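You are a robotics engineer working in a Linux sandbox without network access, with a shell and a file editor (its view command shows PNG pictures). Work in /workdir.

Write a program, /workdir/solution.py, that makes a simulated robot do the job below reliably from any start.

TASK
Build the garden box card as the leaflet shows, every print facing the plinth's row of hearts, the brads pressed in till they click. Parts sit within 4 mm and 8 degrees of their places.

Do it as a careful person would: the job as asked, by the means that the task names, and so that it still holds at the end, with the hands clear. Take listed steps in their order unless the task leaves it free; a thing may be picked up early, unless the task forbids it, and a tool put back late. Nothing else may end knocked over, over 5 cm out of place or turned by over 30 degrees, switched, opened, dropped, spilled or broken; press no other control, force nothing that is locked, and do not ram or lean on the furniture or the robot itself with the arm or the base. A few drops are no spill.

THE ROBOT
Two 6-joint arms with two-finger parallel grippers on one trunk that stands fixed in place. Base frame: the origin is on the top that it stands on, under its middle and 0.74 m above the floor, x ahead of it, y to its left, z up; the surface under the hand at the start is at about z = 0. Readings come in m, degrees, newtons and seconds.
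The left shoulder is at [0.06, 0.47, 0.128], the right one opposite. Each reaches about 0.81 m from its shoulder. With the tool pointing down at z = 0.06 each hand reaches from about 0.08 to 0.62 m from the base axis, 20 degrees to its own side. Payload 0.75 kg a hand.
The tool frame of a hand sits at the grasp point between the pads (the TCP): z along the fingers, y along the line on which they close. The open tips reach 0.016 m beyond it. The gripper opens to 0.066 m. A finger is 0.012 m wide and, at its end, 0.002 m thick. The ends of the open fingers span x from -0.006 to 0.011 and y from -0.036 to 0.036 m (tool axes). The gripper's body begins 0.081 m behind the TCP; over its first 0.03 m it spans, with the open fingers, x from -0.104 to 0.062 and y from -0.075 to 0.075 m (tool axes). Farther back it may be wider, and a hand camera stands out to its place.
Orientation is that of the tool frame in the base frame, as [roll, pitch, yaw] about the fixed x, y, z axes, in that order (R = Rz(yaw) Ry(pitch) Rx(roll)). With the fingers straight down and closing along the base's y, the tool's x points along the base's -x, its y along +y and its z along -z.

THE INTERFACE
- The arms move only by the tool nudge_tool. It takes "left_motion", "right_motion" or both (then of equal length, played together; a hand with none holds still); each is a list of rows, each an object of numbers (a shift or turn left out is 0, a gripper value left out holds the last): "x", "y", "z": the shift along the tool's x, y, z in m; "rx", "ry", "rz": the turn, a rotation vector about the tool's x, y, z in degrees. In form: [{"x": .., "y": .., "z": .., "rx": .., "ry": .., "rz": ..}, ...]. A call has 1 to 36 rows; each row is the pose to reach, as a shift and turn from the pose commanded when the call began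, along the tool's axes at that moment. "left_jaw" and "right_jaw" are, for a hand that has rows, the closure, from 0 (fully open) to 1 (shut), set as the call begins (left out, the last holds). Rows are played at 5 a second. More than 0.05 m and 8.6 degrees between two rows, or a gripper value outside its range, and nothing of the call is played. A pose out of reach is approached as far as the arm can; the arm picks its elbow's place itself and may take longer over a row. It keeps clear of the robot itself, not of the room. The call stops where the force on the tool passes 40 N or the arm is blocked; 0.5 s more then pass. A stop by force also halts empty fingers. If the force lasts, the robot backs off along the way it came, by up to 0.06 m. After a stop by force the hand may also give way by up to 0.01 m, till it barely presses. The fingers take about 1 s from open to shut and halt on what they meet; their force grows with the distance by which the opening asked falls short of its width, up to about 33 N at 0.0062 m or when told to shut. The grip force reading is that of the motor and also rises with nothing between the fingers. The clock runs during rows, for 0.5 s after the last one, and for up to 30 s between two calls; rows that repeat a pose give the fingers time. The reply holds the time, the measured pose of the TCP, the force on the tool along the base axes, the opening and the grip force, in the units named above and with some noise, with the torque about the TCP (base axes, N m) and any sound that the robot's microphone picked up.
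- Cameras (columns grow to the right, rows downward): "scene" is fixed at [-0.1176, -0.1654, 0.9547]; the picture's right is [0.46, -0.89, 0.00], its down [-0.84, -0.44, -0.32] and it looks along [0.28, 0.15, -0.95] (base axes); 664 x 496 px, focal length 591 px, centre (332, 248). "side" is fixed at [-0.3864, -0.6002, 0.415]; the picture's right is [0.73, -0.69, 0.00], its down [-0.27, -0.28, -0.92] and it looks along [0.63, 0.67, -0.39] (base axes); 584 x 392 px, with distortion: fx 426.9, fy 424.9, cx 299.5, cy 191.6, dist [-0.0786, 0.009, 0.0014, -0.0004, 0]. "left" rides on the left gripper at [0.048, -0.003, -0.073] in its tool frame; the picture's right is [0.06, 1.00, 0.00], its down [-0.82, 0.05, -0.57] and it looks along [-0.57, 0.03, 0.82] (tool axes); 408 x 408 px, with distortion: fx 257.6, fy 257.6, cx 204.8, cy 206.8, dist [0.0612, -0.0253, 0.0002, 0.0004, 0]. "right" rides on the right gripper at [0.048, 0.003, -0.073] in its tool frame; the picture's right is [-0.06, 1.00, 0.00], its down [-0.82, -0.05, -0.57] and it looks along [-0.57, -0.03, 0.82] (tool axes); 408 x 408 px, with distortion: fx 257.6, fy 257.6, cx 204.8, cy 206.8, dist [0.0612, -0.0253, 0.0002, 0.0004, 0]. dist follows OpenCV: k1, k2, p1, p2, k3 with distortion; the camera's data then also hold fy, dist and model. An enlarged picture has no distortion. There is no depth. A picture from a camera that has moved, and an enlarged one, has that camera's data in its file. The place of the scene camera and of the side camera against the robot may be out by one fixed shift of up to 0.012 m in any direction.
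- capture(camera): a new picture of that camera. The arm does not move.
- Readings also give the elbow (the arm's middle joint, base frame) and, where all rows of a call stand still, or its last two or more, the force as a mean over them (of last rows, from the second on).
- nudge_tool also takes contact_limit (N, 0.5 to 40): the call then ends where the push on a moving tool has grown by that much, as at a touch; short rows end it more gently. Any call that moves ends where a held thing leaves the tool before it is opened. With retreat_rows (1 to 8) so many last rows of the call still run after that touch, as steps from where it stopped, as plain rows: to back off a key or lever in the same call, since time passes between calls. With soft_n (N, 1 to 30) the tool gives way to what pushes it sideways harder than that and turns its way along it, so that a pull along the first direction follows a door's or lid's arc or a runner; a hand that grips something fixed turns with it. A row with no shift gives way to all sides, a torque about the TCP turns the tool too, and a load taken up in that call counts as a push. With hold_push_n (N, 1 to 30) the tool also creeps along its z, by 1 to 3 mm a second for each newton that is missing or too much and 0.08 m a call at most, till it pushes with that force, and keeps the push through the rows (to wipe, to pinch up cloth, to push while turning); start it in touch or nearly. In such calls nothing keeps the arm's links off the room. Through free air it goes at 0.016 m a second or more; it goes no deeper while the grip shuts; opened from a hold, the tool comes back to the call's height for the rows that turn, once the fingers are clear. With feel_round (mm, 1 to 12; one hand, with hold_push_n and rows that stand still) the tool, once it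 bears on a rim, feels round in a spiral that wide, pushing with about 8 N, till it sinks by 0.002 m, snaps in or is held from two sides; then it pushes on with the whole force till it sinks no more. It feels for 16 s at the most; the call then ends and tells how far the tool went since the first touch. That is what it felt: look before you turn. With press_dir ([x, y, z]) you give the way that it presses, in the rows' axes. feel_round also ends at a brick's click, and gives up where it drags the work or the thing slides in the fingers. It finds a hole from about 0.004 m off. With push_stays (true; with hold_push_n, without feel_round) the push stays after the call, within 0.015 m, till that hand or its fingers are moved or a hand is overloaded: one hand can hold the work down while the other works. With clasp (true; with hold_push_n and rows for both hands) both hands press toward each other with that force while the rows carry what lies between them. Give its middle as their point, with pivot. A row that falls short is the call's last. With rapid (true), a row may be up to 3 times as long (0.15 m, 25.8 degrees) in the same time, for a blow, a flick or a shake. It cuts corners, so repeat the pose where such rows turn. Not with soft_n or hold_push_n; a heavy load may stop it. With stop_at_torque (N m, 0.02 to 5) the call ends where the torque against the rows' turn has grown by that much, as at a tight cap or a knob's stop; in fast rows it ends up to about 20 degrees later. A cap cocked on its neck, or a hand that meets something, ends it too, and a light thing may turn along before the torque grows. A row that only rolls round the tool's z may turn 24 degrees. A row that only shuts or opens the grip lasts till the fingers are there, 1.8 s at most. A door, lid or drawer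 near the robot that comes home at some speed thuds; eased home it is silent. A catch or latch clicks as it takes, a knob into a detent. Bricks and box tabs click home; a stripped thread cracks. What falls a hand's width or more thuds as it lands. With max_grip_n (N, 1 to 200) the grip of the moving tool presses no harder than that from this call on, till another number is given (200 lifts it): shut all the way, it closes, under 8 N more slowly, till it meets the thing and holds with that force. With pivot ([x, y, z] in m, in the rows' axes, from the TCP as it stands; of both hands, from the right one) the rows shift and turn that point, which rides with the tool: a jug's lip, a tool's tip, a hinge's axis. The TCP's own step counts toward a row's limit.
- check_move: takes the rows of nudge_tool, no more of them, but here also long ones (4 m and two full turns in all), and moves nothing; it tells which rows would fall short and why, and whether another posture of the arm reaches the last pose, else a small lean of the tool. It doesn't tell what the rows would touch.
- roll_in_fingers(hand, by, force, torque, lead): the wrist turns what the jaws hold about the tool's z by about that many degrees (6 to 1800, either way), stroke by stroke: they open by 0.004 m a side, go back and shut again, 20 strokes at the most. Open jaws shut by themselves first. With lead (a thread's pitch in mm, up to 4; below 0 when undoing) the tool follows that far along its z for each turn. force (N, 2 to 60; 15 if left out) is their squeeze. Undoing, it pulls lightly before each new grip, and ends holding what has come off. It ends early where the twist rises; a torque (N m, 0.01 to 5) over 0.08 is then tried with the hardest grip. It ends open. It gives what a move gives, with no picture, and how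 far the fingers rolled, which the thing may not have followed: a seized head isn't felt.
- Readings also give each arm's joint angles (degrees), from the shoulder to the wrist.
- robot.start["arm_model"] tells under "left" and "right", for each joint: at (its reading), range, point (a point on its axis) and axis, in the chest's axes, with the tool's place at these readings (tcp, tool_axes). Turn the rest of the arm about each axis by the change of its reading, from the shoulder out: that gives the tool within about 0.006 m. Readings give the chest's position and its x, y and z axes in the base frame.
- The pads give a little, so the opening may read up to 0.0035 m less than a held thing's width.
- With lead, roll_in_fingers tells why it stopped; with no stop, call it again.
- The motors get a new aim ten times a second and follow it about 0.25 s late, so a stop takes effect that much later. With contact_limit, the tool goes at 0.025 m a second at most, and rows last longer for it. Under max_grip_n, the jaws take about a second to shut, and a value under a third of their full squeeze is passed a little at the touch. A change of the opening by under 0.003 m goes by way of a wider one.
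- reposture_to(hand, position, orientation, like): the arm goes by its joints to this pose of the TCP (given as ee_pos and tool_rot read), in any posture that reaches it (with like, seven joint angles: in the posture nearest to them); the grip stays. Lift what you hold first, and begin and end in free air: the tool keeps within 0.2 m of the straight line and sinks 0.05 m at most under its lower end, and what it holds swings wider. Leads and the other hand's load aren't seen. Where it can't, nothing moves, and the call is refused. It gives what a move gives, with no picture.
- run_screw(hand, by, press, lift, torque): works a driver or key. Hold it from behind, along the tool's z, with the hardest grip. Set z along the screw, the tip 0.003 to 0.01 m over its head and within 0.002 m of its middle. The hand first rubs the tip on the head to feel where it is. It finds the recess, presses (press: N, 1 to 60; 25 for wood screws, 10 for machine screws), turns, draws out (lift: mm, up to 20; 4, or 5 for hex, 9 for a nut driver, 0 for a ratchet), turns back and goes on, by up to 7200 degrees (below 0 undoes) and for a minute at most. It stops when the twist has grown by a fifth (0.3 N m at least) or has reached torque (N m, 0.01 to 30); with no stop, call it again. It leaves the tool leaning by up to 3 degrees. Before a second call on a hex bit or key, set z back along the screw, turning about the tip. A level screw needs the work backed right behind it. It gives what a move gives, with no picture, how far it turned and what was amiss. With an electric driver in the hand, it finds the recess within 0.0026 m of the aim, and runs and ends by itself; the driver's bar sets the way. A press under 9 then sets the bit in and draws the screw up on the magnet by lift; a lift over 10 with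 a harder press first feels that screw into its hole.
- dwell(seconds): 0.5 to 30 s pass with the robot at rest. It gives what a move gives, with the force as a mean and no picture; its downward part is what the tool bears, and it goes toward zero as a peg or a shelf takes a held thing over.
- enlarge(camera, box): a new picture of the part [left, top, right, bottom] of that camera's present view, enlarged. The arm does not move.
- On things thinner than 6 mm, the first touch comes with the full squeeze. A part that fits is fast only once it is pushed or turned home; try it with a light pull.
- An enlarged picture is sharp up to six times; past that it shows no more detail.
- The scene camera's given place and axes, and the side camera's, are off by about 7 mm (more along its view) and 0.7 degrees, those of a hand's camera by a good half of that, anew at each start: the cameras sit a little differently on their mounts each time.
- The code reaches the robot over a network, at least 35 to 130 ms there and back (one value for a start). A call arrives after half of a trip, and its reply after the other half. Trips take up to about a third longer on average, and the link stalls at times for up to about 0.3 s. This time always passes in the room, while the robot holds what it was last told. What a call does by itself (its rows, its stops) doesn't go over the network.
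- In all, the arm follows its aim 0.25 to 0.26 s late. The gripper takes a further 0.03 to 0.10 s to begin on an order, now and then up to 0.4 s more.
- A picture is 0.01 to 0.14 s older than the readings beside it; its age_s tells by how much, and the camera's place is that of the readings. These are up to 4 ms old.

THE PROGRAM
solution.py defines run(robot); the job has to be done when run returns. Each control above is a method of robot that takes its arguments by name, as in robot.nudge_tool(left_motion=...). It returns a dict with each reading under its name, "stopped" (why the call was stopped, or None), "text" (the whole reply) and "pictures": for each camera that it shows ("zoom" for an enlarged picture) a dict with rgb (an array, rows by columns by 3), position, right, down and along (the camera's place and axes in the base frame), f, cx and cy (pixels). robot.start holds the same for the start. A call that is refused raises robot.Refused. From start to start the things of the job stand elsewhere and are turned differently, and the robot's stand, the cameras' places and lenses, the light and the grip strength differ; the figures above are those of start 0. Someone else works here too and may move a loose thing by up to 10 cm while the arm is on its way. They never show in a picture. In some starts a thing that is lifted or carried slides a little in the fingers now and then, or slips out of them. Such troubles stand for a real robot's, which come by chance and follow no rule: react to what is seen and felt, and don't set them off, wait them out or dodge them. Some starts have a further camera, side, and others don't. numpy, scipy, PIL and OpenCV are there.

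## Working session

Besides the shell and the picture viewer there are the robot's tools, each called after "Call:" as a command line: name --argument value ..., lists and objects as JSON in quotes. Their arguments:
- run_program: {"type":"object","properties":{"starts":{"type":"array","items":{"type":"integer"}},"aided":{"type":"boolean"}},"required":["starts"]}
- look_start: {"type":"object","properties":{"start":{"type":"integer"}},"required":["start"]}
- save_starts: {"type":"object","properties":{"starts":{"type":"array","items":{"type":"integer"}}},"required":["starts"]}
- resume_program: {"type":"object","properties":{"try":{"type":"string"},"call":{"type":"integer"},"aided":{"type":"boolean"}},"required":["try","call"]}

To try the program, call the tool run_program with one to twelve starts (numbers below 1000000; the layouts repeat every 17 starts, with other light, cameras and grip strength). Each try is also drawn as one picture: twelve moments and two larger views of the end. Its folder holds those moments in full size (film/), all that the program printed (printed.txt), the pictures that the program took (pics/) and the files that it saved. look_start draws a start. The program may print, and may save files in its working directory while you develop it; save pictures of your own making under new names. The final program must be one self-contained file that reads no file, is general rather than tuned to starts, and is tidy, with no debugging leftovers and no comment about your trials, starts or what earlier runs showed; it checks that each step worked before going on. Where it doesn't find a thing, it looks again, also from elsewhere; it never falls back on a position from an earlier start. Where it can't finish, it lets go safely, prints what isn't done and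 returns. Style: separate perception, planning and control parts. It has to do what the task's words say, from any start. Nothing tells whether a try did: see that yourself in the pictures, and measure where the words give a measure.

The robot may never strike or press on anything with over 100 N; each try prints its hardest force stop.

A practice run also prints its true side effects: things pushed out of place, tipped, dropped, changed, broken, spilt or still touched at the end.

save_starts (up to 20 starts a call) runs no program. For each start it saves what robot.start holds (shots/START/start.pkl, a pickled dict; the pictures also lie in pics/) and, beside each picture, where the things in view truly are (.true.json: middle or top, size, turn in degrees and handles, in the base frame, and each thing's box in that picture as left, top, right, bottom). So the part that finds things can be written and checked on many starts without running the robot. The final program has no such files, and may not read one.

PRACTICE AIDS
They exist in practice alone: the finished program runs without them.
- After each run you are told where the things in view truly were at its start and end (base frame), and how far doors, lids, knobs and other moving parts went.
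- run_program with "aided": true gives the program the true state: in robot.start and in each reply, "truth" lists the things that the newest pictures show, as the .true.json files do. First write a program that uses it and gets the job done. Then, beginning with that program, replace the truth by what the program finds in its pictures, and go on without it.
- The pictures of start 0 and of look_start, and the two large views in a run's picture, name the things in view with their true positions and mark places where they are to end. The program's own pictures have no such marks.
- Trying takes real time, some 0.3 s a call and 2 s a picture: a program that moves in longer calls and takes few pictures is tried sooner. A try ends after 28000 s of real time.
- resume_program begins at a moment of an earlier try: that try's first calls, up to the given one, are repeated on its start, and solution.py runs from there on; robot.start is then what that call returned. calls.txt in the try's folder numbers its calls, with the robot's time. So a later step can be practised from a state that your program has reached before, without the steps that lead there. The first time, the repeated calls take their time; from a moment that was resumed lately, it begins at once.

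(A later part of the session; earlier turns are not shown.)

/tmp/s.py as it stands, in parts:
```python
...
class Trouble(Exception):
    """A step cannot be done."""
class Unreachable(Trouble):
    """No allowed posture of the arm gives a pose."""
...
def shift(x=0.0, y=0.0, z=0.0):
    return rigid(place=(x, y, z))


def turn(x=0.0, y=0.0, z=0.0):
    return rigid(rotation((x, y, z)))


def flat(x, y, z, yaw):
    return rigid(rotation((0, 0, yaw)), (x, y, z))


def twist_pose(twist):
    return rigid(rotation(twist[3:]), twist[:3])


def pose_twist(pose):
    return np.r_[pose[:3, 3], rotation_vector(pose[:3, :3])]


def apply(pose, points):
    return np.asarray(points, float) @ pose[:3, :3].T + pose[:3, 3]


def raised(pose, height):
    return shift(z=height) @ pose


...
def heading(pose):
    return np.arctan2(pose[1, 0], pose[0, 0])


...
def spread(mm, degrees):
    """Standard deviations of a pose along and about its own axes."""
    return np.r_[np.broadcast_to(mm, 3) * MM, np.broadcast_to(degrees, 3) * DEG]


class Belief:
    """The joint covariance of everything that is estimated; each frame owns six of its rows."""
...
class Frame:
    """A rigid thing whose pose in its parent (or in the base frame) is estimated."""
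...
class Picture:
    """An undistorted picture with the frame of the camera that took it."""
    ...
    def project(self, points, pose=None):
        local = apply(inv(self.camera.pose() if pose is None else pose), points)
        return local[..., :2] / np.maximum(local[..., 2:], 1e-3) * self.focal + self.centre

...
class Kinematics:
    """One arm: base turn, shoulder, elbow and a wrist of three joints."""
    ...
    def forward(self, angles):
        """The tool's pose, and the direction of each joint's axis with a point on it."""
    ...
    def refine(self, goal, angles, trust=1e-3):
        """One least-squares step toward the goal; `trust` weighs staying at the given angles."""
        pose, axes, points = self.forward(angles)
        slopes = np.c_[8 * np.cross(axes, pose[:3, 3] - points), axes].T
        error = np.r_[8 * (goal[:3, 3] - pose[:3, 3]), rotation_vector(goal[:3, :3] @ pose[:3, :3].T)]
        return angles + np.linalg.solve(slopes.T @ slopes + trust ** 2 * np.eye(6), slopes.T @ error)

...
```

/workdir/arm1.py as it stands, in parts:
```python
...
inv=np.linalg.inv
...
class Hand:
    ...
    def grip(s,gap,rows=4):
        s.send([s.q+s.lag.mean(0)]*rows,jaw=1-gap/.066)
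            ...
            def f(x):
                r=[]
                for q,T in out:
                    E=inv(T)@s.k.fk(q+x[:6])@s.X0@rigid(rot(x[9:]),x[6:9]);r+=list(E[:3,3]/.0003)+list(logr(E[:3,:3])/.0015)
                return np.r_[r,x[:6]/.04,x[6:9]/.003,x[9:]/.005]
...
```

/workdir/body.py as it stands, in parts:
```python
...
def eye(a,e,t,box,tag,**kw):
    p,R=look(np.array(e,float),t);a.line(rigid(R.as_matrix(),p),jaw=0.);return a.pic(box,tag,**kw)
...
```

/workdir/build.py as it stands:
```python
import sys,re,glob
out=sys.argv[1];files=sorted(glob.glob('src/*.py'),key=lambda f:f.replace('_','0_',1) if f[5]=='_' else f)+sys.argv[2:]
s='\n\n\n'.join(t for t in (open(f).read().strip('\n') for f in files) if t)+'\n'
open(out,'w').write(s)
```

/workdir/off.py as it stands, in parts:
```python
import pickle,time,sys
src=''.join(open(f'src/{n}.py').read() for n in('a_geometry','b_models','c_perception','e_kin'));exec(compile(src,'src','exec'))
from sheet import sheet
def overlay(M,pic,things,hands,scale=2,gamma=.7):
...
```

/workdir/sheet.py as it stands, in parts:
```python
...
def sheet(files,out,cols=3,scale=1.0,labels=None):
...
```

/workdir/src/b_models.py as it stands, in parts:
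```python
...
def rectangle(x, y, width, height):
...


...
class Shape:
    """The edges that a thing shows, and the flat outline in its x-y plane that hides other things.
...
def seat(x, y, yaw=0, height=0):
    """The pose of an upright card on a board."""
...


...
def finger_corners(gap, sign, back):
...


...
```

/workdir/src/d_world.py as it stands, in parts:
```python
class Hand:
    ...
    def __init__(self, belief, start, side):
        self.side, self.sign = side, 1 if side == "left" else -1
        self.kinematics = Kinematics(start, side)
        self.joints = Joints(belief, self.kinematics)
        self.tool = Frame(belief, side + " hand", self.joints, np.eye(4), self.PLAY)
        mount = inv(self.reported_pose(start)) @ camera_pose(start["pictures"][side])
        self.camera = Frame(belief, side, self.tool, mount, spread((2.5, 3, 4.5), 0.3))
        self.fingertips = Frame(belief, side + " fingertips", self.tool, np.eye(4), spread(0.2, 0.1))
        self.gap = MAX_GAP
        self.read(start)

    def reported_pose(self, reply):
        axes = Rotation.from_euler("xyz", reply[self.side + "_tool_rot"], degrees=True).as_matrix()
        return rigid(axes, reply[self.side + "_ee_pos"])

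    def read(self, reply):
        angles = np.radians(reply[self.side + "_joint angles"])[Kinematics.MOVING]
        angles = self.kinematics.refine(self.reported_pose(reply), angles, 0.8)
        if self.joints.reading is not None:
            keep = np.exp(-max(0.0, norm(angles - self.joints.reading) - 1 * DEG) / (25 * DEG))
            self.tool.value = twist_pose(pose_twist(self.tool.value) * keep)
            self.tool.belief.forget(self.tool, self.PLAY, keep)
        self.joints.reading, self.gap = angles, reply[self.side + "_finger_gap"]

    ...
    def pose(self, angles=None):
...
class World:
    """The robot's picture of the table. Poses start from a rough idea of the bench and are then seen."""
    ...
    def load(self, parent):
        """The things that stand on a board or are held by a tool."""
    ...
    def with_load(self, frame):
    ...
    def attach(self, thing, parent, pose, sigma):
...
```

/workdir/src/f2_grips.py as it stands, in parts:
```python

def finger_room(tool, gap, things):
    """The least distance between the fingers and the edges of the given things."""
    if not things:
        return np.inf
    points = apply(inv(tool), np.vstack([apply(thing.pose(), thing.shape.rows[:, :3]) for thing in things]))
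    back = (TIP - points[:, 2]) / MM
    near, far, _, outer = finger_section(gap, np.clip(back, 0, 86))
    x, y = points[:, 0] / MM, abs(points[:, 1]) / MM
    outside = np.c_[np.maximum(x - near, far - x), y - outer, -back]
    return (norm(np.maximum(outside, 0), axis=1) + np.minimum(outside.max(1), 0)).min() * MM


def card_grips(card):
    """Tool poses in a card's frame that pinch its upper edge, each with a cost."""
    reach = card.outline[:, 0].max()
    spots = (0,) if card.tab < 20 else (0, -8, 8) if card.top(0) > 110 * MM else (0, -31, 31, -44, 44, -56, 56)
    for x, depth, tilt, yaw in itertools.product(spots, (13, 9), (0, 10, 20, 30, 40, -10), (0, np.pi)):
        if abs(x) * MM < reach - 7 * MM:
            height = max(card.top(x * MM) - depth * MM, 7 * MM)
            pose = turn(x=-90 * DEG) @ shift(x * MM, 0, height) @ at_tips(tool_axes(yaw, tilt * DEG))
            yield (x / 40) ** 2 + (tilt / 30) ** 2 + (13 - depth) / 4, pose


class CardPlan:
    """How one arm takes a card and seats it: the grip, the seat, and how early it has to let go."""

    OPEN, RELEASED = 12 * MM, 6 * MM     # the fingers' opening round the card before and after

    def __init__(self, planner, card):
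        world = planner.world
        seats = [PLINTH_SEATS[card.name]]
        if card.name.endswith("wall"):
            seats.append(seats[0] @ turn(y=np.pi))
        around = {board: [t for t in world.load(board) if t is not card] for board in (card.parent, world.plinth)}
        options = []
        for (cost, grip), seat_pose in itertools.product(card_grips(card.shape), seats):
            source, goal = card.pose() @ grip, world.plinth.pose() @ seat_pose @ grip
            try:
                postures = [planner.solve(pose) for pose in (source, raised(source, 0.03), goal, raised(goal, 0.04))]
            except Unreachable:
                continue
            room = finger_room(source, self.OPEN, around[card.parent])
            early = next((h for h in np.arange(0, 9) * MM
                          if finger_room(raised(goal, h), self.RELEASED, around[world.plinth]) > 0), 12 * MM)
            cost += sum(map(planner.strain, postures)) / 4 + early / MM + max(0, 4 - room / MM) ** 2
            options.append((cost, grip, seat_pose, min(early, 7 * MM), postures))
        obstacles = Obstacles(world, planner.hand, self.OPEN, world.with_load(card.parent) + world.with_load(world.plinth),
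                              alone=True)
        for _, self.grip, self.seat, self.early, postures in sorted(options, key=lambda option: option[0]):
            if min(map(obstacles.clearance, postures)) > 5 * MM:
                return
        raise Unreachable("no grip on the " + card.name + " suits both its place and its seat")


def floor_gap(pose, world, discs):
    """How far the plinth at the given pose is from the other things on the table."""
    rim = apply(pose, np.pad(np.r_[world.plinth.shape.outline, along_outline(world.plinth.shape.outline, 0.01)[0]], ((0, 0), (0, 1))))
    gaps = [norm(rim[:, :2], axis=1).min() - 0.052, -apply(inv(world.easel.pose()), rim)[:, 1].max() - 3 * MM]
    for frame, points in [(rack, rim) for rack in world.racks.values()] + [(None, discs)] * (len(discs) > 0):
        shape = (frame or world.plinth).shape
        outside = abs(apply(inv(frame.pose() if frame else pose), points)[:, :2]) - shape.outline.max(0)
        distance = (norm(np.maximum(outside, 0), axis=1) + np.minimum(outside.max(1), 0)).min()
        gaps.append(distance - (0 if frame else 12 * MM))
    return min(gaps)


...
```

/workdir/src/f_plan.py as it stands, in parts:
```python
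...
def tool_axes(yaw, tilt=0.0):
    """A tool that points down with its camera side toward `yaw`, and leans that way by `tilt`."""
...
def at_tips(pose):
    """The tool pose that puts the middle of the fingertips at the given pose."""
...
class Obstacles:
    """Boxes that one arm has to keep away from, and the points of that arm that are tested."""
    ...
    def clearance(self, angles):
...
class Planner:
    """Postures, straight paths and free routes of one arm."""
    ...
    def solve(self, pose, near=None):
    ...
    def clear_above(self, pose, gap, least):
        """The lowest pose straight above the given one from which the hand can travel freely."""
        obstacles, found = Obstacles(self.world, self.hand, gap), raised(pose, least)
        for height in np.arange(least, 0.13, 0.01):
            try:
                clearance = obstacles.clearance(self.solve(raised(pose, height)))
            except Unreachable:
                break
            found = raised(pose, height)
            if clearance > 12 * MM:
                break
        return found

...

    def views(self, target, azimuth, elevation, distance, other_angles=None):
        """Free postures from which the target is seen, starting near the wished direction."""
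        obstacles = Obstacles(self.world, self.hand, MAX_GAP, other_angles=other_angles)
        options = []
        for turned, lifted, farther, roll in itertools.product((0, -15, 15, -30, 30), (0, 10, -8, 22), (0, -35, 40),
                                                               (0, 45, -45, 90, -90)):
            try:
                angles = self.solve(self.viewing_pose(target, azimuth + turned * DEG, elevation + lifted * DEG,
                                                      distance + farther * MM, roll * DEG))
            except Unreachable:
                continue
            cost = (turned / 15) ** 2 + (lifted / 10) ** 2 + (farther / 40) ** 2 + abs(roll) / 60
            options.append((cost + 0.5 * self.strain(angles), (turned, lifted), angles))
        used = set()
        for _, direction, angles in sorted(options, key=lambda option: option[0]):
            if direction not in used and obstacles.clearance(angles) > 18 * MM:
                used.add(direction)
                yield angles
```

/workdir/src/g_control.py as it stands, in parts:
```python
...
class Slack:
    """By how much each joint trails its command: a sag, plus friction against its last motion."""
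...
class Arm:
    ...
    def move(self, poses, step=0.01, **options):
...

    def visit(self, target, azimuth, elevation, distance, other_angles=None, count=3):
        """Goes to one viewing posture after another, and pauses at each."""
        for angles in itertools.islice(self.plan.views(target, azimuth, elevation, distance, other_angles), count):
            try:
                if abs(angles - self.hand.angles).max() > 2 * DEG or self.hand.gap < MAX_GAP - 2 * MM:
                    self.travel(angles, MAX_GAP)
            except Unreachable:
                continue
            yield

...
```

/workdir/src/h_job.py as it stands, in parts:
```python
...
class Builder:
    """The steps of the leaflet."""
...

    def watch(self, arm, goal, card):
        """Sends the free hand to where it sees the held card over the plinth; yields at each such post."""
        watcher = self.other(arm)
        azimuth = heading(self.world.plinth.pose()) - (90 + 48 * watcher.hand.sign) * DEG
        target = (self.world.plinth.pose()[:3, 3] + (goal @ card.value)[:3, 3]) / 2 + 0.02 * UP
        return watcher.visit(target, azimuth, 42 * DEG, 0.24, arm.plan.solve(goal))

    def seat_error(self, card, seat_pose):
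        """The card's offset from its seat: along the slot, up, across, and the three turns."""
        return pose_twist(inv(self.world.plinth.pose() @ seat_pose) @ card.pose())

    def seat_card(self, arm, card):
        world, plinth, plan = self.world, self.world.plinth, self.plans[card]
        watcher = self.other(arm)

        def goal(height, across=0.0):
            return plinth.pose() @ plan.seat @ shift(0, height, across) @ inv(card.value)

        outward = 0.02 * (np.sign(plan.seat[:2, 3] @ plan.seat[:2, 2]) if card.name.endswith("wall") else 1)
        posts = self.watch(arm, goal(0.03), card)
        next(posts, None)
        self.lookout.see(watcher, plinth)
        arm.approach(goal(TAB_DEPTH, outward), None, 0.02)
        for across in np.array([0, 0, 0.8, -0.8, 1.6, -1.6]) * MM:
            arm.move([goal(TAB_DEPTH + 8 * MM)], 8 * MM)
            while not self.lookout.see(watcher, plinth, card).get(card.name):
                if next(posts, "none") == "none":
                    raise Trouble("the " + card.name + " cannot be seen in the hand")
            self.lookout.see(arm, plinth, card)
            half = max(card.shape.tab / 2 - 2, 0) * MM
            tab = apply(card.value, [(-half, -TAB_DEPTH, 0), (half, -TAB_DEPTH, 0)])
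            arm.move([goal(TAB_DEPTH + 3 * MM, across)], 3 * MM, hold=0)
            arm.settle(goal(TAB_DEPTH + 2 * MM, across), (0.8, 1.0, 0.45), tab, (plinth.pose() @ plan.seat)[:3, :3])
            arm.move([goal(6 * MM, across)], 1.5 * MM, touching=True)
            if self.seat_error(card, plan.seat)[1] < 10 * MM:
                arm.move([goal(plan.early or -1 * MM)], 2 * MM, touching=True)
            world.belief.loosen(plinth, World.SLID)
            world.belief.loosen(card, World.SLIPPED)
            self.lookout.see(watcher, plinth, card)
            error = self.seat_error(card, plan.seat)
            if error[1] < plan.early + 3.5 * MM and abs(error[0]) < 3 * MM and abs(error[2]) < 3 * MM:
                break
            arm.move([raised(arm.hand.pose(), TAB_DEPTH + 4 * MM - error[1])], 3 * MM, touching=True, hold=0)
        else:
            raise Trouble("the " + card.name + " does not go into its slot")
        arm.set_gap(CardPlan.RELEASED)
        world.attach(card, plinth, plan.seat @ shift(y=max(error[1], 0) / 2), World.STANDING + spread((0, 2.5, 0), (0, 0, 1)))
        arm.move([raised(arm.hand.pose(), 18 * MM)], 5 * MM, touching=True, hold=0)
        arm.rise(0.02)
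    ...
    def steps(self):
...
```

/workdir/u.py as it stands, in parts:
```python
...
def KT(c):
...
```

```bash
cd /workdir; cat > truth.py <<'EOF'
def layout_truth(things):
    T=lambda n:[t for t in things if t['name']==n]
    t=T('slotted plinth')[0];out={'plinth':flat(*t['centre'][:2],BOARD_TOP,t['yaw']*DEG)}
    for side,a,b,na,nb in(('left','hello banner','hill strip','banner','hill'),('right','red flower cut-out','orange flower cut-out','red flower','orange flower')):
        if not(T(a) and T(b)): continue
        A,B=(np.array(T(k)[0]['centre'][:2]) for k in(a,b));yaw=T(a)[0]['yaw']*DEG
        P=flat(0,0,BOARD_TOP,yaw);P[:2,3]=(A+B)/2-P[:2,:2]@(RACK_SEATS[side][na][:2,3]+RACK_SEATS[side][nb][:2,3])/2;out[side+' rack']=P
    return out
EOF
cat > mock.py <<'EOF'
import sys,pickle,json,time,os,traceback
os.system('python3 build.py /tmp/s%d.py'%os.getpid());exec(compile(open('/tmp/s%d.py'%os.getpid()).read(),'/tmp/s%d.py'%os.getpid(),'exec'));exec(open('truth.py').read())
Slack.lead=lambda s,d:np.zeros(6);Slack.learn=lambda *a:None
class Mock:
    class Refused(Exception): pass
    def __init__(s,n):
        s.start=pickle.load(open(f'shots/{n}/start.pkl','rb'));s.k={h:Kinematics(s.start,h) for h in('left','right')}
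        s.q={h:s.k[h].home.copy() for h in s.k};s.gap={h:.066 for h in s.k};s.t=0;s.calls=0;s.pics=0
        s.truth=layout_truth(json.load(open(f'shots/{n}/pics/000_scene.true.json'))['things'])
    def reply(s):
        r={'stopped':None,'text':'','time_s':s.t};s.calls+=1
        for h in s.k:
            P=s.k[h].forward(s.q[h])[0];r[h+'_ee_pos']=P[:3,3];r[h+'_tool_rot']=Rotation.from_matrix(P[:3,:3]).as_euler('xyz',degrees=True)
            r[h+'_joint angles']=np.insert(np.degrees(s.q[h]),2,0);r[h+'_finger_gap']=s.gap[h];r[h+'_force']=[0,0,0]
        return r
    def reposture_to(s,hand,position,orientation,like): s.q[hand]=np.radians(like)[Kinematics.MOVING];return s.reply()
    def nudge_tool(s,**kw):
        for h in s.k:
            if h+'_motion' not in kw: continue
            P=s.k[h].forward(s.q[h])[0];prev=np.eye(4);assert len(kw[h+'_motion'])<=36
            for r in kw[h+'_motion']:
                D=twist_pose(np.array([r[k] for k in('x','y','z','rx','ry','rz')])*np.repeat((1,DEG),3));d=pose_twist(inv(prev)@D);prev=D
                assert norm(d[:3])<.05 and norm(d[3:])<8.6*DEG
                for _ in range(4): s.q[h]=s.k[h].refine(P@D,s.q[h])
            s.t+=.6+.2*len(kw[h+'_motion'])
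            if h+'_jaw' in kw:
                g=(1-kw[h+'_jaw'])*.066;s.gap[h]=g if g>0 else (.039 if s.gap[h]>.035 else .0016 if s.gap[h]>.001 else 0)
        return s.reply()
    def enlarge(s,camera,box):
        s.pics+=1;r=s.reply();r['pictures']={'zoom':dict(rgb=np.zeros((8,8,3),np.uint8),f=1,cx=0,cy=0)};return r
World.confirm=lambda s,p,things,*a,**k:{t.name:1. for t in things}
def search(s,p,f,yaws):
    if f.name in R.truth: f.value=R.truth[f.name]
    return True
World.search=search
ci=CardPlan.__init__
def cp(s,planner,card):
    ci(s,planner,card)
    if V: U=turn(x=90*DEG)@s.grip@shift(3*MM,0,TIP);print('   ',card.name,(U[:3,3]/MM).round(),'tilt',np.degrees(np.arcsin(U[0,2])).round(),'cam',np.sign(U[0,0]),'early',s.early,'seat',np.degrees(heading(s.seat)).round(),np.degrees(planner.solve(planner.world.plinth.pose()@s.seat@s.grip)).round(),np.degrees(planner.solve(card.pose()@s.grip)).round())
CardPlan.__init__=cp
V='v' in sys.argv
for n in [int(a) for a in sys.argv[1:] if a.isdigit()]:
    R=Mock(n);B=Builder(R);t0=time.time()
    for name,step in B.steps():
        t=time.time();c=R.calls;ts=R.t
        try: step()
        except Trouble as e: print(n,name,'FAILED',e,[f'{f.name}:{f.lineno}' for f in traceback.extract_tb(e.__traceback__)][1:]);break
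        if V: print(name,R.calls-c,round(R.t-ts),round(time.time()-t,1))
    print('layout',n,R.calls,R.pics,round(R.t),round(time.time()-t0),flush=True)
EOF
export OMP_NUM_THREADS=1 OPENBLAS_NUM_THREADS=1; python3 mock.py 0 v
```

```text
Traceback (most recent call last):
  File "/workdir/mock.py", line 46, in <module>
    try: step()
         ~~~~^^
  File "/tmp/s3100.py", line 1417, in survey
    self.find(thing, 8, spread((15, 15, 0), 0))
    ~~~~~~~~~^^^^^^^^^^^^^^^^^^^^^^^^^^^^^^^^^^
  File "/tmp/s3100.py", line 1369, in find
    for picture in self.wide_pictures(corners_of(thing), 2 * sigma[0]):
                                      ~~~~~~~~~~^^^^^^^
  File "/tmp/s3100.py", line 1335, in corners_of
    return np.vstack([apply(thing.pose(), thing.shape.corners()) for thing in things])
                                          ^^^^^^^^^^^^^^^^^^^
AttributeError: 'NoneType' object has no attribute 'corners'
```

```bash
cd /workdir; cat > ed.py <<'EOF'
import glob
def sub(f,a,b,n=1):
    f=glob.glob('/workdir/src/'+f+'_*.py')[0] if '.' not in f else f
    s=open(f).read(); assert a in s,(f,a); open(f,'w').write(s.replace(a,b) if n==0 else s.replace(a,b,n))
EOF
python3 - <<'EOF'
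from ed import sub
sub('d','''spread((35, 18, 0), (0, 0, 3.5)))''','''spread((35, 18, 0), (0, 0, 3.5)),
                           Shape(rectangle(0, 75, 420, 150)))''')
EOF
export OMP_NUM_THREADS=1 OPENBLAS_NUM_THREADS=1; python3 mock.py 0 v
```

```text
finding the things 28 37 3.7
turning the plinth 15 29 1.2
    sky [ 0. -0. 91.] tilt 0.0 cam -1.0 early 0.0 seat 0.0 [ 66.  20.  83.  -0.  78. -24.] [ 64. -22. 131.  -0.  71. -28.]
sky 26 39 2.9
    tree [ 0. -0. 78.] tilt -20.0 cam 1.0 early 0.0 seat 0.0 [ 73.  37.  59.   6.  65. -19.] [ 37. -18. 133.  20.  55. -67.]
tree 26 38 2.2
    cloud [ 0.  0. 76.] tilt -10.0 cam 1.0 early 0.0 seat 0.0 [ 72.  35.  61.   3.  75. -18.] [ 29. -22. 135.  10.  63. -68.]
cloud 26 36 2.9
    sun [ 0.  0. 84.] tilt -10.0 cam 1.0 early 0.0 seat 0.0 [ 71.  26.  75.   3.  70. -20.] [ 53.  -5. 118.   7.  60. -43.]
sun 26 33 1.7
    hill [ 0.  0. 25.] tilt -10.0 cam -1.0 early 0.007 seat 0.0 [ 73.  28.  84.  -3.  78. -16.] [ 77. -11. 137.  -3.  64. -14.]
not seated hill
hill 26 38 2.6
    pink flower [ 0. -0. 43.] tilt -20.0 cam 1.0 early 0.0 seat 0.0 [ 77.  37.  65.   5.  58. -15.] [ 39. -26. 148.  21.  49. -67.]
pink flower 26 39 1.7
    orange flower [ 0.  0. 49.] tilt -10.0 cam 1.0 early 0.0 seat 0.0 [ 77.  37.  62.   2.  71. -13.] [ 35. -30. 147.  10.  59. -63.]
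orange flower 27 38 2.3
    butterfly [ 0.  0. 50.] tilt -10.0 cam 1.0 early 0.0 seat 0.0 [ 77.  30.  75.   3.  66. -14.] [ 57. -15. 135.   7.  52. -41.]
butterfly 27 37 2.0
    red flower [ 0.  0. 39.] tilt 0.0 cam 1.0 early 0.0 seat 0.0 [ 77.  31.  74.  -0.  75. -13.] [ 66.  -0. 121.  -0.  60. -27.]
red flower 27 35 2.3
    meadow [44.  0. 17.] tilt -10.0 cam -1.0 early 0.002 seat 0.0 [ 79.  34.  74.  -2.  82. -10.] [ 88.  -3. 130.  -1.  63.  -4.]
0 meadow FAILED something is in the way at the goal ['<lambda>:1574', 'build_card:1566', 'insist:1398', 'seat_card:1529', 'approach:1260', 'travel:1253', 'route:1004']
layout 0 292 84 414 28
```

```bash
cd /workdir; cat > t16.py <<'EOF'
import sys;sys.argv=['x'];exec(open('mock.py').read())
R=Mock(0);B=Builder(R);W=B.world;W.plinth.value=WORK_PLACE
for k in ('left','right'): W.racks[k].value=R.truth[k+' rack']
P=B.arms['left'].plan
for name in PLINTH_SEATS:
    card=W.cards[name]
    if name in('hill','meadow'):
        around=W.load(W.plinth);print(name)
        for x in(-56,-44,-31,-15,0,15,23,31,44,56):
            row=[]
            for tilt in(-20,-10,0,10,20,30,40):
                h=max(card.shape.top(x*MM)-9*MM,7*MM);grip=turn(x=-90*DEG)@shift(x*MM,0,h)@at_tips(tool_axes(np.pi,tilt*DEG))
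                g=W.plinth.pose()@PLINTH_SEATS[name]@grip
                try: q=P.solve(card.pose()@grip);ok=' '
                except Unreachable: ok='x'
                row.append('%5.1f/%5.1f%s'%(finger_room(g,.002,around)/MM,finger_room(raised(g,.007),.006,around)/MM,ok))
            print('%4d %3d'%(x,h/MM),*row)
    W.attach(card,W.plinth,PLINTH_SEATS[name],W.STANDING)
EOF
python3 t16.py
```

```text
hill
 -56  23  -7.0/ -9.0   -7.0/ -9.0   -7.0/ -9.0   -7.0/ -9.0x  -7.0/ -8.1x  -4.6/ -4.1x   1.3/  0.1x
 -44  29  -7.0/ -9.0   -7.0/ -9.0   -7.0/ -9.0   -7.0/ -9.0x  -7.0/ -8.9x  -7.0/ -7.5x  -6.3/ -5.4x
 -31  30  -7.0/ -9.0   -7.0/ -9.0   -7.0/ -8.7   -7.0/ -9.0x  -7.0/ -9.0x  -7.0/ -9.0x  -7.0/ -9.0x
 -15  28  -7.0/ -9.0   -7.0/ -9.0   -7.0/ -9.0   -7.0/ -9.0   -7.0/ -9.0x  -7.0/ -9.0x  -7.0/ -9.0x
   0  28  -7.0/ -9.0   -7.0/ -9.0   -7.0/ -9.0   -7.0/ -9.0   -7.0/ -9.0x  -7.0/ -9.0x  -7.0/ -9.0x
  15  38  -7.0/ -9.0   -7.0/ -9.0   -7.0/ -6.3   -7.0/ -6.9   -7.0/ -7.5   -7.0/ -7.5x  -7.0/ -9.0x
  23  40  -7.0/ -9.0   -7.0/ -9.0   -7.0/ -8.2   -7.0/ -5.1   -7.0/ -7.9   -7.0/ -8.8x  -7.0/ -9.0x
  31  40  -7.0/ -9.0   -7.0/ -9.0   -7.0/ -8.8   -7.0/ -6.8   -7.0/ -7.0   -7.0/ -9.0x  -7.0/ -9.0x
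  44  39  -7.0/ -8.5   -7.0/ -9.0   -7.0/ -9.0   -7.0/ -9.0   -7.0/ -8.7   -7.0/ -9.0x  -7.0/ -9.0x
  56  33  -6.2/ -5.4   -7.0/ -9.0   -7.0/ -9.0   -7.0/ -9.0   -7.0/ -9.0   -7.0/ -9.0x  -7.0/ -9.0x
meadow
 -56  15  -7.0/ -5.6   -1.9/  0.0   -1.7/  0.3x  -0.9/  1.0x   0.3/  2.0x   1.9/  3.2x   4.4/  4.8x
 -44  16  -7.0/ -6.6   -6.4/ -3.8   -2.1/  0.7x  -1.3/  0.6x  -1.3/  0.5x  -0.8/  0.6x   0.1/  1.1x
 -31  15  -7.0/ -6.7   -6.6/ -4.4   -5.5/ -3.3   -3.6/ -1.5x  -4.9/ -3.0x  -5.6/ -4.0x  -5.7/ -4.5x
 -15  16  -7.0/ -9.0   -7.0/ -7.0   -4.4/ -2.3   -4.3/ -2.2x  -3.6/ -1.8x  -7.0/ -4.8x  -7.0/ -8.8x
   0  19  -7.0/ -7.2   -7.0/ -5.2   -5.6/ -3.4   -4.2/ -2.1   -5.0/ -3.1x  -5.4/ -3.7x  -7.0/ -3.9x
  15  17  -7.0/ -5.8   -7.0/ -5.7   -7.0/ -5.1   -7.0/ -5.4   -7.0/ -4.9x  -7.0/ -8.9x  -7.0/ -9.0x
  23  12  -7.0/ -6.7   -7.0/ -7.8   -7.0/ -8.0   -7.0/ -9.0   -7.0/ -9.0x  -7.0/ -9.0x  -7.0/ -9.0x
  31  15  -2.7/ -1.6   -7.0/ -5.2   -7.0/ -6.2   -7.0/ -7.5   -7.0/ -9.0x  -7.0/ -9.0x  -7.0/ -9.0x
  44  16   0.9/  2.5    1.0/  2.8   -4.8/ -2.6   -7.0/ -6.7   -7.0/ -7.9   -7.0/ -9.0x  -7.0/ -9.0x
  56  15   2.4/  4.0    1.3/  3.1    0.6/  2.5   -3.8/  0.2   -7.0/ -8.7   -7.0/ -9.0x  -7.0/ -9.0x
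```

```bash
cd /workdir; cat > t17.py <<'EOF'
exec(open('off.py').read())
D=pickle.load(open('runs/011_start9/log.pkl','rb'));ims=[]
for c in D['log']:
    if c['tag'].startswith('gripper') and c['tag'].split()[1] in('-90','-150','-180','0'):
        B=Belief();cam=Frame(B,'cam',None,c['T'],spread(.5,.2));p=Picture(c,cam)
        im=cv2.resize(((c['rgb'][...,::-1]/255.)**.5*255).astype(np.uint8),None,fx=2,fy=2,interpolation=cv2.INTER_CUBIC)
        for sign in(1,-1):
            for back in(0,20,40,50,62):
                uv=p.project(apply(c['holder'],finger_corners(0,sign,back)*MM));cv2.polylines(im,[np.round(uv*2+.5).astype(np.int32)],True,(0,255,0),1)
        t=p.project(apply(c['holder'],[(0,0,-.025)]))[0]*2;x,y=np.clip(t-210,0,816-420).astype(int);ims.append(im[y:y+420,x:x+420][::-1,::-1].copy())
sheet(ims,'v/a.png',2,1.2)
EOF
python3 t17.py
```

```text
(no output)
```

View /workdir/v/a.png

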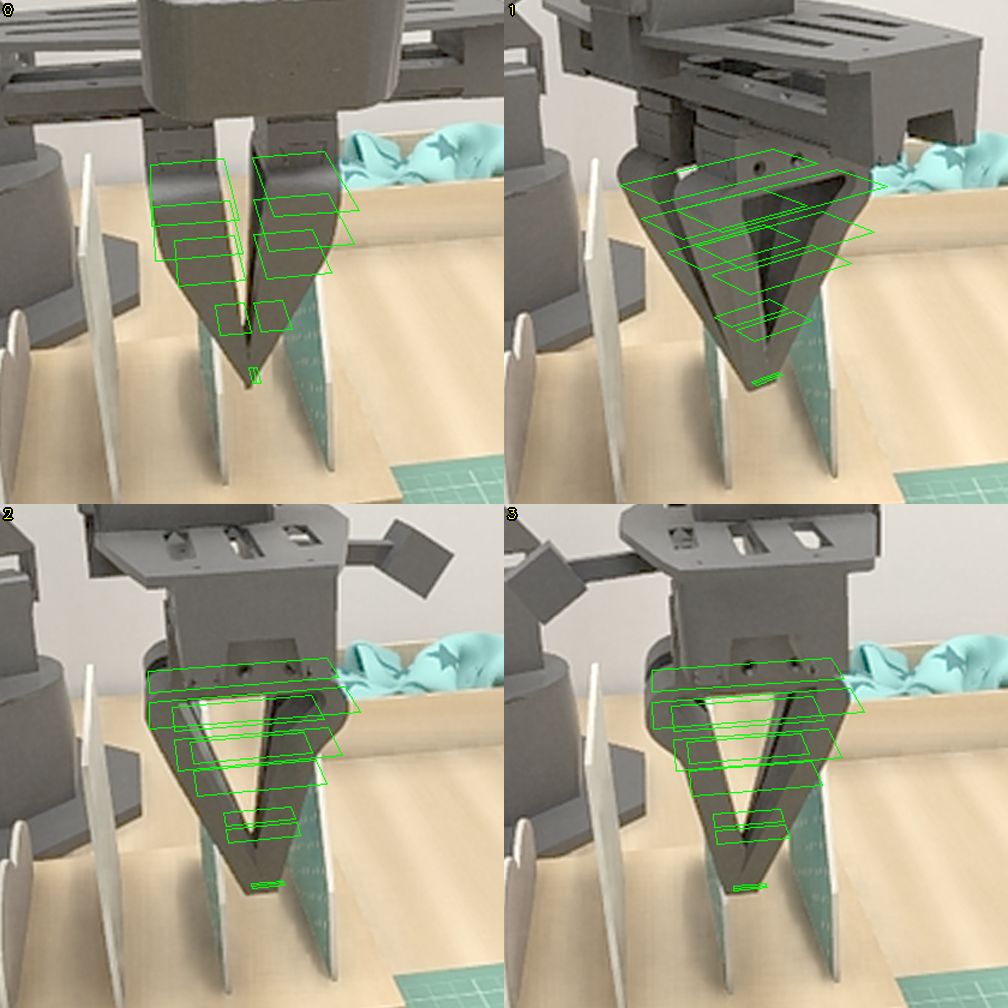

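```bash
cd /workdir; python3 - <<'EOF'
from ed import sub
s=open('src/f2_grips.py').read()
a=s.index('def card_grips');b=s.index('def floor_gap')
s=s[:a]+'''def card_grips(card):
    """Tool poses in a card's frame that pinch its upper edge, each with a cost."""
    spots = [0] if card.tab < 20 else [0, -8, 8] if card.top(0) > 110 * MM else range(-56, 57, 8)
    for x in spots:
        if abs(x) * MM < card.outline[:, 0].max() - 7 * MM:
            top = card.top(x * MM)
            for depth, tilt, yaw in itertools.product((13, 9), (0, 10, 20, 30, 40, -10), (0, np.pi)):
                tips = shift(x * MM, 0, max(top - depth * MM, 7 * MM)) @ tool_axes(yaw, tilt * DEG)
                yield (x / 40) ** 2 + (tilt / 30) ** 2 + (13 - depth) / 4, turn(x=-90 * DEG) @ at_tips(tips)


def over_seat(seat_pose, height, lean, across=0.0):
    """A card above its seat, leaning forward about the lower edge of its tab."""
    return seat_pose @ shift(0, height - TAB_DEPTH, across) @ turn(x=lean) @ shift(y=TAB_DEPTH)


class CardPlan:
    """How one arm takes a card and seats it.

    The fingers are thicker than the gaps between the rows. A low card in front of tall ones is
    therefore leant forward and let go `early`, with its tab only part of the way in.
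    """

    OPEN, RELEASED = 12 * MM, 6 * MM     # the fingers' opening round the card before and after
    ENDINGS = ((0, 0), (4 * MM, 2 * DEG), (6 * MM, 3.5 * DEG), (8 * MM, 5 * DEG))

    def __init__(self, planner, card):
        world, plinth = planner.world, planner.world.plinth.pose()
        seats = [PLINTH_SEATS[card.name]]
        if card.name.endswith("wall"):
            seats.append(seats[0] @ turn(y=np.pi))
        left_behind, built = (edge_points(t for t in world.load(board) if t is not card)
                              for board in (card.parent, world.plinth))
        options = []
        for (cost, grip), seat_pose in itertools.product(card_grips(card.shape), seats):
            source, goal = card.pose() @ grip, plinth @ seat_pose @ grip
            try:
                postures = [planner.solve(pose) for pose in (source, raised(source, 0.03), goal, raised(goal, 0.04))]
            except Unreachable:
                continue
            cost += sum(map(planner.strain, postures)) / 4
            cost += max(0, 4 - finger_room(source, self.OPEN, left_behind) / MM) ** 2
            for early, lean in self.ENDINGS:
                room = finger_room(plinth @ over_seat(seat_pose, early, lean) @ grip, self.RELEASED, built)
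                options.append((cost + early / MM + 3 * max(0, 2 - room / MM), grip, seat_pose, early, lean, postures))
        nearby = world.with_load(card.parent) + world.with_load(world.plinth)
        obstacles = Obstacles(world, planner.hand, self.OPEN, nearby, alone=True)
        for _, self.grip, self.seat, self.early, self.lean, postures in sorted(options, key=lambda option: option[0]):
            if min(map(obstacles.clearance, postures)) > 5 * MM:
                return
        raise Unreachable("no grip on the " + card.name + " suits both its place and its seat")


'''+s[b:]
a=s.index('def finger_room');b=s.index('    back = (TIP')
s=s[:a]+'''def edge_points(things):
    return np.vstack([apply(thing.pose(), thing.shape.rows[:, :3]) for thing in things] + [-UP])


def finger_room(tool, gap, points):
    """The least distance between the fingers and the given points."""
    points = apply(inv(tool), points)
'''+s[b:]
open('src/f2_grips.py','w').write(s)
sub('h','plan.seat @ shift(0, height, across) @ inv','over_seat(plan.seat, height, plan.lean, across) @ inv')
sub('h','''            arm.move([goal(6 * MM, across)], 1.5 * MM, touching=True)
            if self.seat_error(card, plan.seat)[1] < 10 * MM:
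''','''            arm.move([goal(max(plan.early - 1 * MM, 6 * MM), across)], 1.5 * MM, touching=True)
            if plan.early < 6 * MM and self.seat_error(card, plan.seat)[1] < 10 * MM:
''')
sub('h','''        """The card's offset from its seat: along the slot, up, across, and the three turns."""
        return pose_twist(inv(self.world.plinth.pose() @ seat_pose) @ card.pose())''','''        """The offset of a card's tab from its seat: along the slot, up, across, and the three turns."""
        tab = shift(y=-TAB_DEPTH)
        return pose_twist(inv(self.world.plinth.pose() @ seat_pose @ tab) @ card.pose() @ tab)''')
sub('h','error[1] < plan.early + 3.5 * MM and','error[1] < plan.early + 3 * MM and')
sub('h','''42 * DEG, 0.24, arm.plan.solve(goal))''','''42 * DEG, 0.24, [arm.plan.solve(pose) for pose in goals])''')
sub('h','def watch(self, arm, goal, card):','def watch(self, arm, goals, card):')
sub('h','(goal @ card.value)[:3, 3]) / 2','(goals[0] @ card.value)[:3, 3]) / 2')
sub('h','''        posts = self.watch(arm, goal(0.03), card)''','''        entry = arm.plan.clear_above(goal(TAB_DEPTH, outward), arm.hand.gap, 0.02)
        posts = self.watch(arm, [goal(0), entry], card)''')
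sub('f','''    def views(self, target, azimuth, elevation, distance, other_angles=None):
        """Free postures from which the target is seen, starting near the wished direction."""
        obstacles = Obstacles(self.world, self.hand, MAX_GAP, other_angles=other_angles)''','''    def views(self, target, azimuth, elevation, distance, other_postures=()):
        """Postures that show the target and leave room for the other arm, the best ones first."""
        scenes = [Obstacles(self.world, self.hand, MAX_GAP, other_angles=angles) for angles in (None, *other_postures)]''')
sub('f','obstacles.clearance(angles) > 18 * MM:','all(obstacles.clearance(angles) > 20 * MM for obstacles in scenes):')
sub('g','distance, other_angles=None, count=3)','distance, other_postures=(), count=3)')
sub('g','distance, other_angles), count)','distance, other_postures), count)')
sub('f','''        obstacles, found = Obstacles(self.world, self.hand, gap), raised(pose, least)''','''        obstacles, found = Obstacles(self.world, self.hand, gap, alone=True), raised(pose, least)''')
EOF
sed -i "s/'early',s.early,/'early',s.early,round(finger_room(planner.world.plinth.pose()@over_seat(s.seat,s.early,s.lean)@s.grip,.006,edge_points(planner.world.load(planner.world.plinth)))*1e3,1),/" mock.py
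export OMP_NUM_THREADS=1 OPENBLAS_NUM_THREADS=1; python3 mock.py 0 v
```

```text
finding the things 28 37 4.3
turning the plinth 15 29 1.4
    sky [ 0. -0. 91.] tilt 0.0 cam -1.0 early 0 1135.1 seat 0.0 [ 66.  20.  83.  -0.  78. -24.] [ 64. -22. 131.  -0.  71. -28.]
sky 26 38 3.7
    tree [ 0.  0. 74.] tilt -20.0 cam 1.0 early 0.004 5.2 seat 0.0 [ 73.  37.  59.   7.  65. -19.] [ 37. -17. 134.  21.  54. -67.]
tree 26 36 1.9
    cloud [ 0.  0. 76.] tilt -10.0 cam 1.0 early 0 2.0 seat 0.0 [ 72.  35.  61.   3.  75. -18.] [ 29. -22. 135.  10.  63. -68.]
cloud 26 38 1.5
    sun [ 0. -0. 84.] tilt -10.0 cam 1.0 early 0 6.5 seat 0.0 [ 71.  26.  75.   3.  70. -20.] [ 53.  -5. 118.   7.  60. -43.]
sun 26 33 1.3
    hill [32. -0. 41.] tilt 0.0 cam -1.0 early 0.008 2.0 seat 0.0 [ 73.  25.  84.  -0.  71. -17.] [ 77. -14. 135.  -0.  59. -15.]
0 hill FAILED something is in the way at the goal ['<lambda>:1589', 'build_card:1581', 'insist:1411', 'seat_card:1544', 'approach:1273', 'travel:1266', 'route:1004']
layout 0 159 49 228 17
```

```bash
cd /workdir; python3 - <<'EOF'
s=open('mock.py').read()
s=s.replace("V='v' in sys.argv",'''def why(o,q):
    pose,links=o.links(o.hand,q);P=np.r_[apply(pose,o.points),links];out=abs(P@o.turns+o.shifts)-o.halves;D=norm(np.maximum(out,0),axis=2)+np.minimum(out.max(2),0);D[:,-7:]-=.04
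    b,p=np.unravel_index(D.argmin(),D.shape);to=norm(P[:,None]-o.other_links,axis=2).min(1)
    return f'clear {o.clearance(q):.3f} box {b}/{len(D)} {(o.halves[b,0]*2e3).round()} at {P[p].round(3)} pt {p}/{len(P)} d {D.min():.3f} links {to[:-7].min():.3f} {to[-7:].min():.3f}'
r0=Planner.route
def rt(s,goal,gap,**k):
    try: return r0(s,goal,gap,**k)
    except Unreachable as e:
        o=Obstacles(s.world,s.hand,gap);print('  route',s.hand.side,e,'\\n     start',why(o,s.hand.angles),'\\n     goal',why(o,goal),[h.pose()[:3,3].round(3) for h in s.world.hands.values()]);raise
Planner.route=rt
v0=Planner.views
def vw(s,t,*a):
    n=0
    for q in v0(s,t,*a):
        n+=1
        if V: e=(s.hand.pose(q)@s.hand.camera.value)[:3,3]-t;print('      view',s.hand.side,np.degrees(a[:2]).round(),'->',np.degrees([np.arctan2(e[1],e[0]),np.arcsin(e[2]/norm(e))]).round(),norm(e).round(2),np.degrees(q).round())
        yield q
    if n==0: print('      NO VIEW',s.hand.side,t.round(3),np.degrees(a[:2]).round())
Planner.views=vw
V='v' in sys.argv''')
open('mock.py','w').write(s)
EOF
export OMP_NUM_THREADS=1 OPENBLAS_NUM_THREADS=1; python3 mock.py 0 v
```

```text
      view left [110.  52.] -> [110.  52.] 0.21 [ 70.   2. 111.   0.  47.  -0.]
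      view left [180.  72.] -> [180.  72.] 0.21 [72. 23. 76.  0. 81. 72.]
      view left [40. 72.] -> [40. 72.] 0.21 [ 68.  24.  75.  -0.  82. -72.]
      view right [-110.   52.] -> [-110.   52.] 0.21 [ 72.  10. 100.  -1.  50.   3.]
      view right [-180.   72.] -> [-180.   72.] 0.21 [74. 32. 61.  0. 87. 74.]
      view right [-40.  72.] -> [-40.  72.] 0.21 [ 70.  34.  58.  -0.  88. -70.]
finding the things 28 37 2.8
      view left [110.  55.] -> [110.  55.] 0.21 [ 74.  -4. 116.  -1.  51.   4.]
turning the plinth 15 29 1.0
      view left [170.  58.] -> [170.  58.] 0.25 [102. -34. 128. -14.  87.  92.]
    sky [ 0. -0. 91.] tilt 0.0 cam -1.0 early 0 1135.1 seat 0.0 [ 66.  20.  83.  -0.  78. -24.] [ 64. -22. 131.  -0.  71. -28.]
      view right [-132.   42.] -> [-132.   42.] 0.28 [ 84.  -7. 116. -15.  36.  84.]
sky 26 38 3.0
      view right [-170.   58.] -> [-170.   58.] 0.25 [ 84. -33. 127. -14.  82.  75.]
    tree [ 0.  0. 74.] tilt -20.0 cam 1.0 early 0.004 5.2 seat 0.0 [ 73.  37.  59.   7.  65. -19.] [ 37. -17. 134.  21.  54. -67.]
      view left [-228.   42.] -> [132.  34.] 0.24 [106. -13. 133. -52.  60.  47.]
tree 26 36 1.8
      view right [-170.   58.] -> [-170.   58.] 0.25 [ 85. -33. 128. -14.  82.  77.]
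    cloud [ 0.  0. 76.] tilt -10.0 cam 1.0 early 0 2.0 seat 0.0 [ 72.  35.  61.   3.  75. -18.] [ 29. -22. 135.  10.  63. -68.]
      view left [-228.   42.] -> [132.  42.] 0.24 [ 79. -24. 136. -11.  32.  77.]
cloud 26 38 1.8
      view right [-170.   58.] -> [-170.   58.] 0.25 [ 88. -31. 127. -14.  81.  80.]
    sun [ 0. -0. 84.] tilt -10.0 cam 1.0 early 0 6.5 seat 0.0 [ 71.  26.  75.   3.  70. -20.] [ 53.  -5. 118.   7.  60. -43.]
      view left [-228.   42.] -> [132.  42.] 0.24 [ 80. -19. 133. -12.  31.  80.]
sun 26 33 2.4
      view left [170.  58.] -> [170.  58.] 0.25 [103. -34. 128. -14.  86.  94.]
    hill [32. -0. 41.] tilt 0.0 cam -1.0 early 0.008 2.0 seat 0.0 [ 73.  25.  84.  -0.  71. -17.] [ 77. -14. 135.  -0.  59. -15.]
      NO VIEW right [0.19  0.06  0.038] [-132.   42.]
  route left something is in the way at the goal 
     start clear 0.016 box 19/42 [160. 256.  18.] at [0.115 0.242 0.034] pt 648/708 d 0.016 links 0.214 0.278 
     goal clear -0.012 box 36/42 [55. 27. 86.] at [ 0.203 -0.005  0.205] pt 423/708 d -0.012 links 0.054 0.091 [array([0.116, 0.236, 0.106]), array([0.218, 0.016, 0.157])]
0 hill FAILED something is in the way at the goal ['<lambda>:1589', 'build_card:1581', 'insist:1411', 'seat_card:1544', 'approach:1273', 'travel:1266', 'rt:47', 'route:1004']
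layout 0 159 49 228 18
```

```bash
cd /workdir; python3 - <<'EOF'
from ed import sub
sub('f','(0, 10, -8, 22), (0, -35, 40),','(0, 10, -8, 22), (0, -35, 45),')
sub('h','42 * DEG, 0.24, [','38 * DEG, 0.3, [')
sub('h','''        next(posts, None)
''','''        if next(posts, "none") == "none":
            raise Trouble("there is no place to watch the " + card.name + " from")
''')
EOF
export OMP_NUM_THREADS=1 OPENBLAS_NUM_THREADS=1; python3 mock.py 0 v | tail -n +10
```

```text
      view left [170.  58.] -> [170.  58.] 0.25 [102. -34. 128. -14.  87.  92.]
    sky [ 0. -0. 91.] tilt 0.0 cam -1.0 early 0 1135.1 seat 0.0 [ 66.  20.  83.  -0.  78. -24.] [ 64. -22. 131.  -0.  71. -28.]
      view right [-132.   38.] -> [-132.   38.] 0.3 [ 88. -12. 122. -24.  34.  95.]
sky 26 39 4.1
      view right [-170.   58.] -> [-170.   58.] 0.25 [ 84. -33. 127. -14.  82.  75.]
    tree [ 0.  0. 74.] tilt -20.0 cam 1.0 early 0.004 5.2 seat 0.0 [ 73.  37.  59.   7.  65. -19.] [ 37. -17. 134.  21.  54. -67.]
      view left [-228.   38.] -> [132.  38.] 0.3 [101. -31. 133. -31.  60.  64.]
tree 26 37 2.4
      view right [-170.   58.] -> [-170.   58.] 0.25 [ 85. -33. 128. -14.  82.  77.]
    cloud [ 0.  0. 76.] tilt -10.0 cam 1.0 early 0 2.0 seat 0.0 [ 72.  35.  61.   3.  75. -18.] [ 29. -22. 135.  10.  63. -68.]
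      view left [-228.   38.] -> [132.  38.] 0.3 [100. -26. 130. -31.  58.  64.]
cloud 26 35 3.0
      view right [-170.   58.] -> [-170.   58.] 0.25 [ 88. -31. 127. -14.  81.  80.]
    sun [ 0. -0. 84.] tilt -10.0 cam 1.0 early 0 6.5 seat 0.0 [ 71.  26.  75.   3.  70. -20.] [ 53.  -5. 118.   7.  60. -43.]
      view left [-228.   38.] -> [132.  38.] 0.3 [ 99. -22. 126. -31.  57.  64.]
sun 26 33 2.1
      view left [170.  58.] -> [170.  58.] 0.25 [103. -34. 128. -14.  86.  94.]
    hill [32. -0. 41.] tilt 0.0 cam -1.0 early 0.008 2.0 seat 0.0 [ 73.  25.  84.  -0.  71. -17.] [ 77. -14. 135.  -0.  59. -15.]
      view right [-132.   38.] -> [-132.   30.] 0.3 [ 99. -13. 132. -55.  30. 130.]
not seated hill
hill 25 35 2.5
      view right [-170.   58.] -> [-170.   58.] 0.25 [ 91. -33. 129. -14.  82.  83.]
    pink flower [ 0. -0. 43.] tilt -20.0 cam 1.0 early 0 13.5 seat 0.0 [ 77.  37.  65.   5.  58. -15.] [ 39. -26. 148.  21.  49. -67.]
      view left [-228.   38.] -> [132.  38.] 0.3 [107. -30. 132. -33.  63.  70.]
pink flower 27 39 1.7
      view right [-170.   58.] -> [-170.   58.] 0.25 [ 93. -32. 129. -14.  82.  85.]
    orange flower [ 0.  0. 49.] tilt -10.0 cam 1.0 early 0 16.7 seat 0.0 [ 77.  37.  62.   2.  71. -13.] [ 35. -30. 147.  10.  59. -63.]
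      view left [-228.   38.] -> [132.  38.] 0.3 [106. -27. 130. -33.  62.  70.]
orange flower 27 38 1.5
      view right [-170.   58.] -> [-170.   58.] 0.25 [ 95. -28. 126. -14.  81.  87.]
    butterfly [ 0.  0. 50.] tilt -10.0 cam 1.0 early 0 13.0 seat 0.0 [ 77.  30.  75.   3.  66. -14.] [ 57. -15. 135.   7.  52. -41.]
      view left [-228.   38.] -> [132.  38.] 0.3 [105. -24. 128. -33.  60.  69.]
butterfly 27 37 1.7
      view right [-170.   58.] -> [-170.   58.] 0.25 [ 98. -27. 127. -14.  80.  90.]
    red flower [ 0.  0. 39.] tilt 0.0 cam 1.0 early 0 7.1 seat 0.0 [ 77.  31.  74.  -0.  75. -13.] [ 66.  -0. 121.  -0.  60. -27.]
      view left [-228.   38.] -> [132.  38.] 0.3 [104. -20. 125. -33.  59.  69.]
red flower 27 35 1.5
      view left [170.  58.] -> [170.  58.] 0.25 [102. -34. 128. -14.  86.  93.]
    meadow [48.  0. 13.] tilt -10.0 cam -1.0 early 0.004 1.9 seat 0.0 [ 80.  35.  73.  -2.  82. -10.] [ 88.  -2. 130.  -1.  62.  -4.]
      view right [-132.   38.] -> [-132.   30.] 0.35 [114.  -9. 118. -45.  60.  86.]
meadow 27 37 3.0
      view left [170.  58.] -> [170.  58.] 0.25 [ 97. -35. 128. -14.  86.  88.]
    banner [8. 0. 7.] tilt -10.0 cam -1.0 early 0 6.1 seat 0.0 [81. 28. 87. -2. 75. -8.] [ 97.  -8. 138.   1.  60.   4.]
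      view right [-132.   38.] -> [-132.   30.] 0.35 [116.  -8. 117. -45.  62.  87.]
  route left something is in the way at the goal 
     start clear 0.016 box 19/42 [160. 256.  18.] at [0.031 0.247 0.034] pt 647/688 d 0.016 links 0.382 0.441 
     goal clear -0.003 box 1/42 [336.  72. 600.] at [0.033 0.026 0.24 ] pt 411/688 d -0.003 links 0.202 0.275 [array([0.033, 0.26 , 0.072]), array([ 0.028, -0.101,  0.188])]
0 banner FAILED something is in the way at the goal ['<lambda>:1590', 'build_card:1582', 'insist:1411', 'seat_card:1545', 'approach:1273', 'travel:1266', 'rt:47', 'route:1004']
layout 0 319 91 448 32
```

```bash
cd /workdir; cat > t18.py <<'EOF'
from u import *
from sheet import sheet
ims=[]
for s,n in((0,'scene'),(0,'side'),(3,'side'),(7,'scene')):
    import os
    f=f'shots/{s}/pics/000_{n}'
    if not os.path.exists(f+'.png'): continue
    c=load(f);K,T=KT(c);im=c['rgb'][...,::-1].copy();Ti=np.linalg.inv(T)
    for z in np.arange(0,.6,.05):
        for x,col in((0,(0,255,0)),(-.05,(0,0,255))):
            P=Ti[:3,:3]@[x,0,z]+Ti[:3,3];uv=cv2.projectPoints(P[None],np.zeros(3),np.zeros(3),K,c.get('dist',np.zeros(5)))[0].ravel();cv2.circle(im,tuple(uv.round().astype(int).tolist()),2,col,-1)
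    ims.append(im)
sheet(ims,'v/a.png',2,1)
EOF
python3 t18.py
```

```text
(no output)
```

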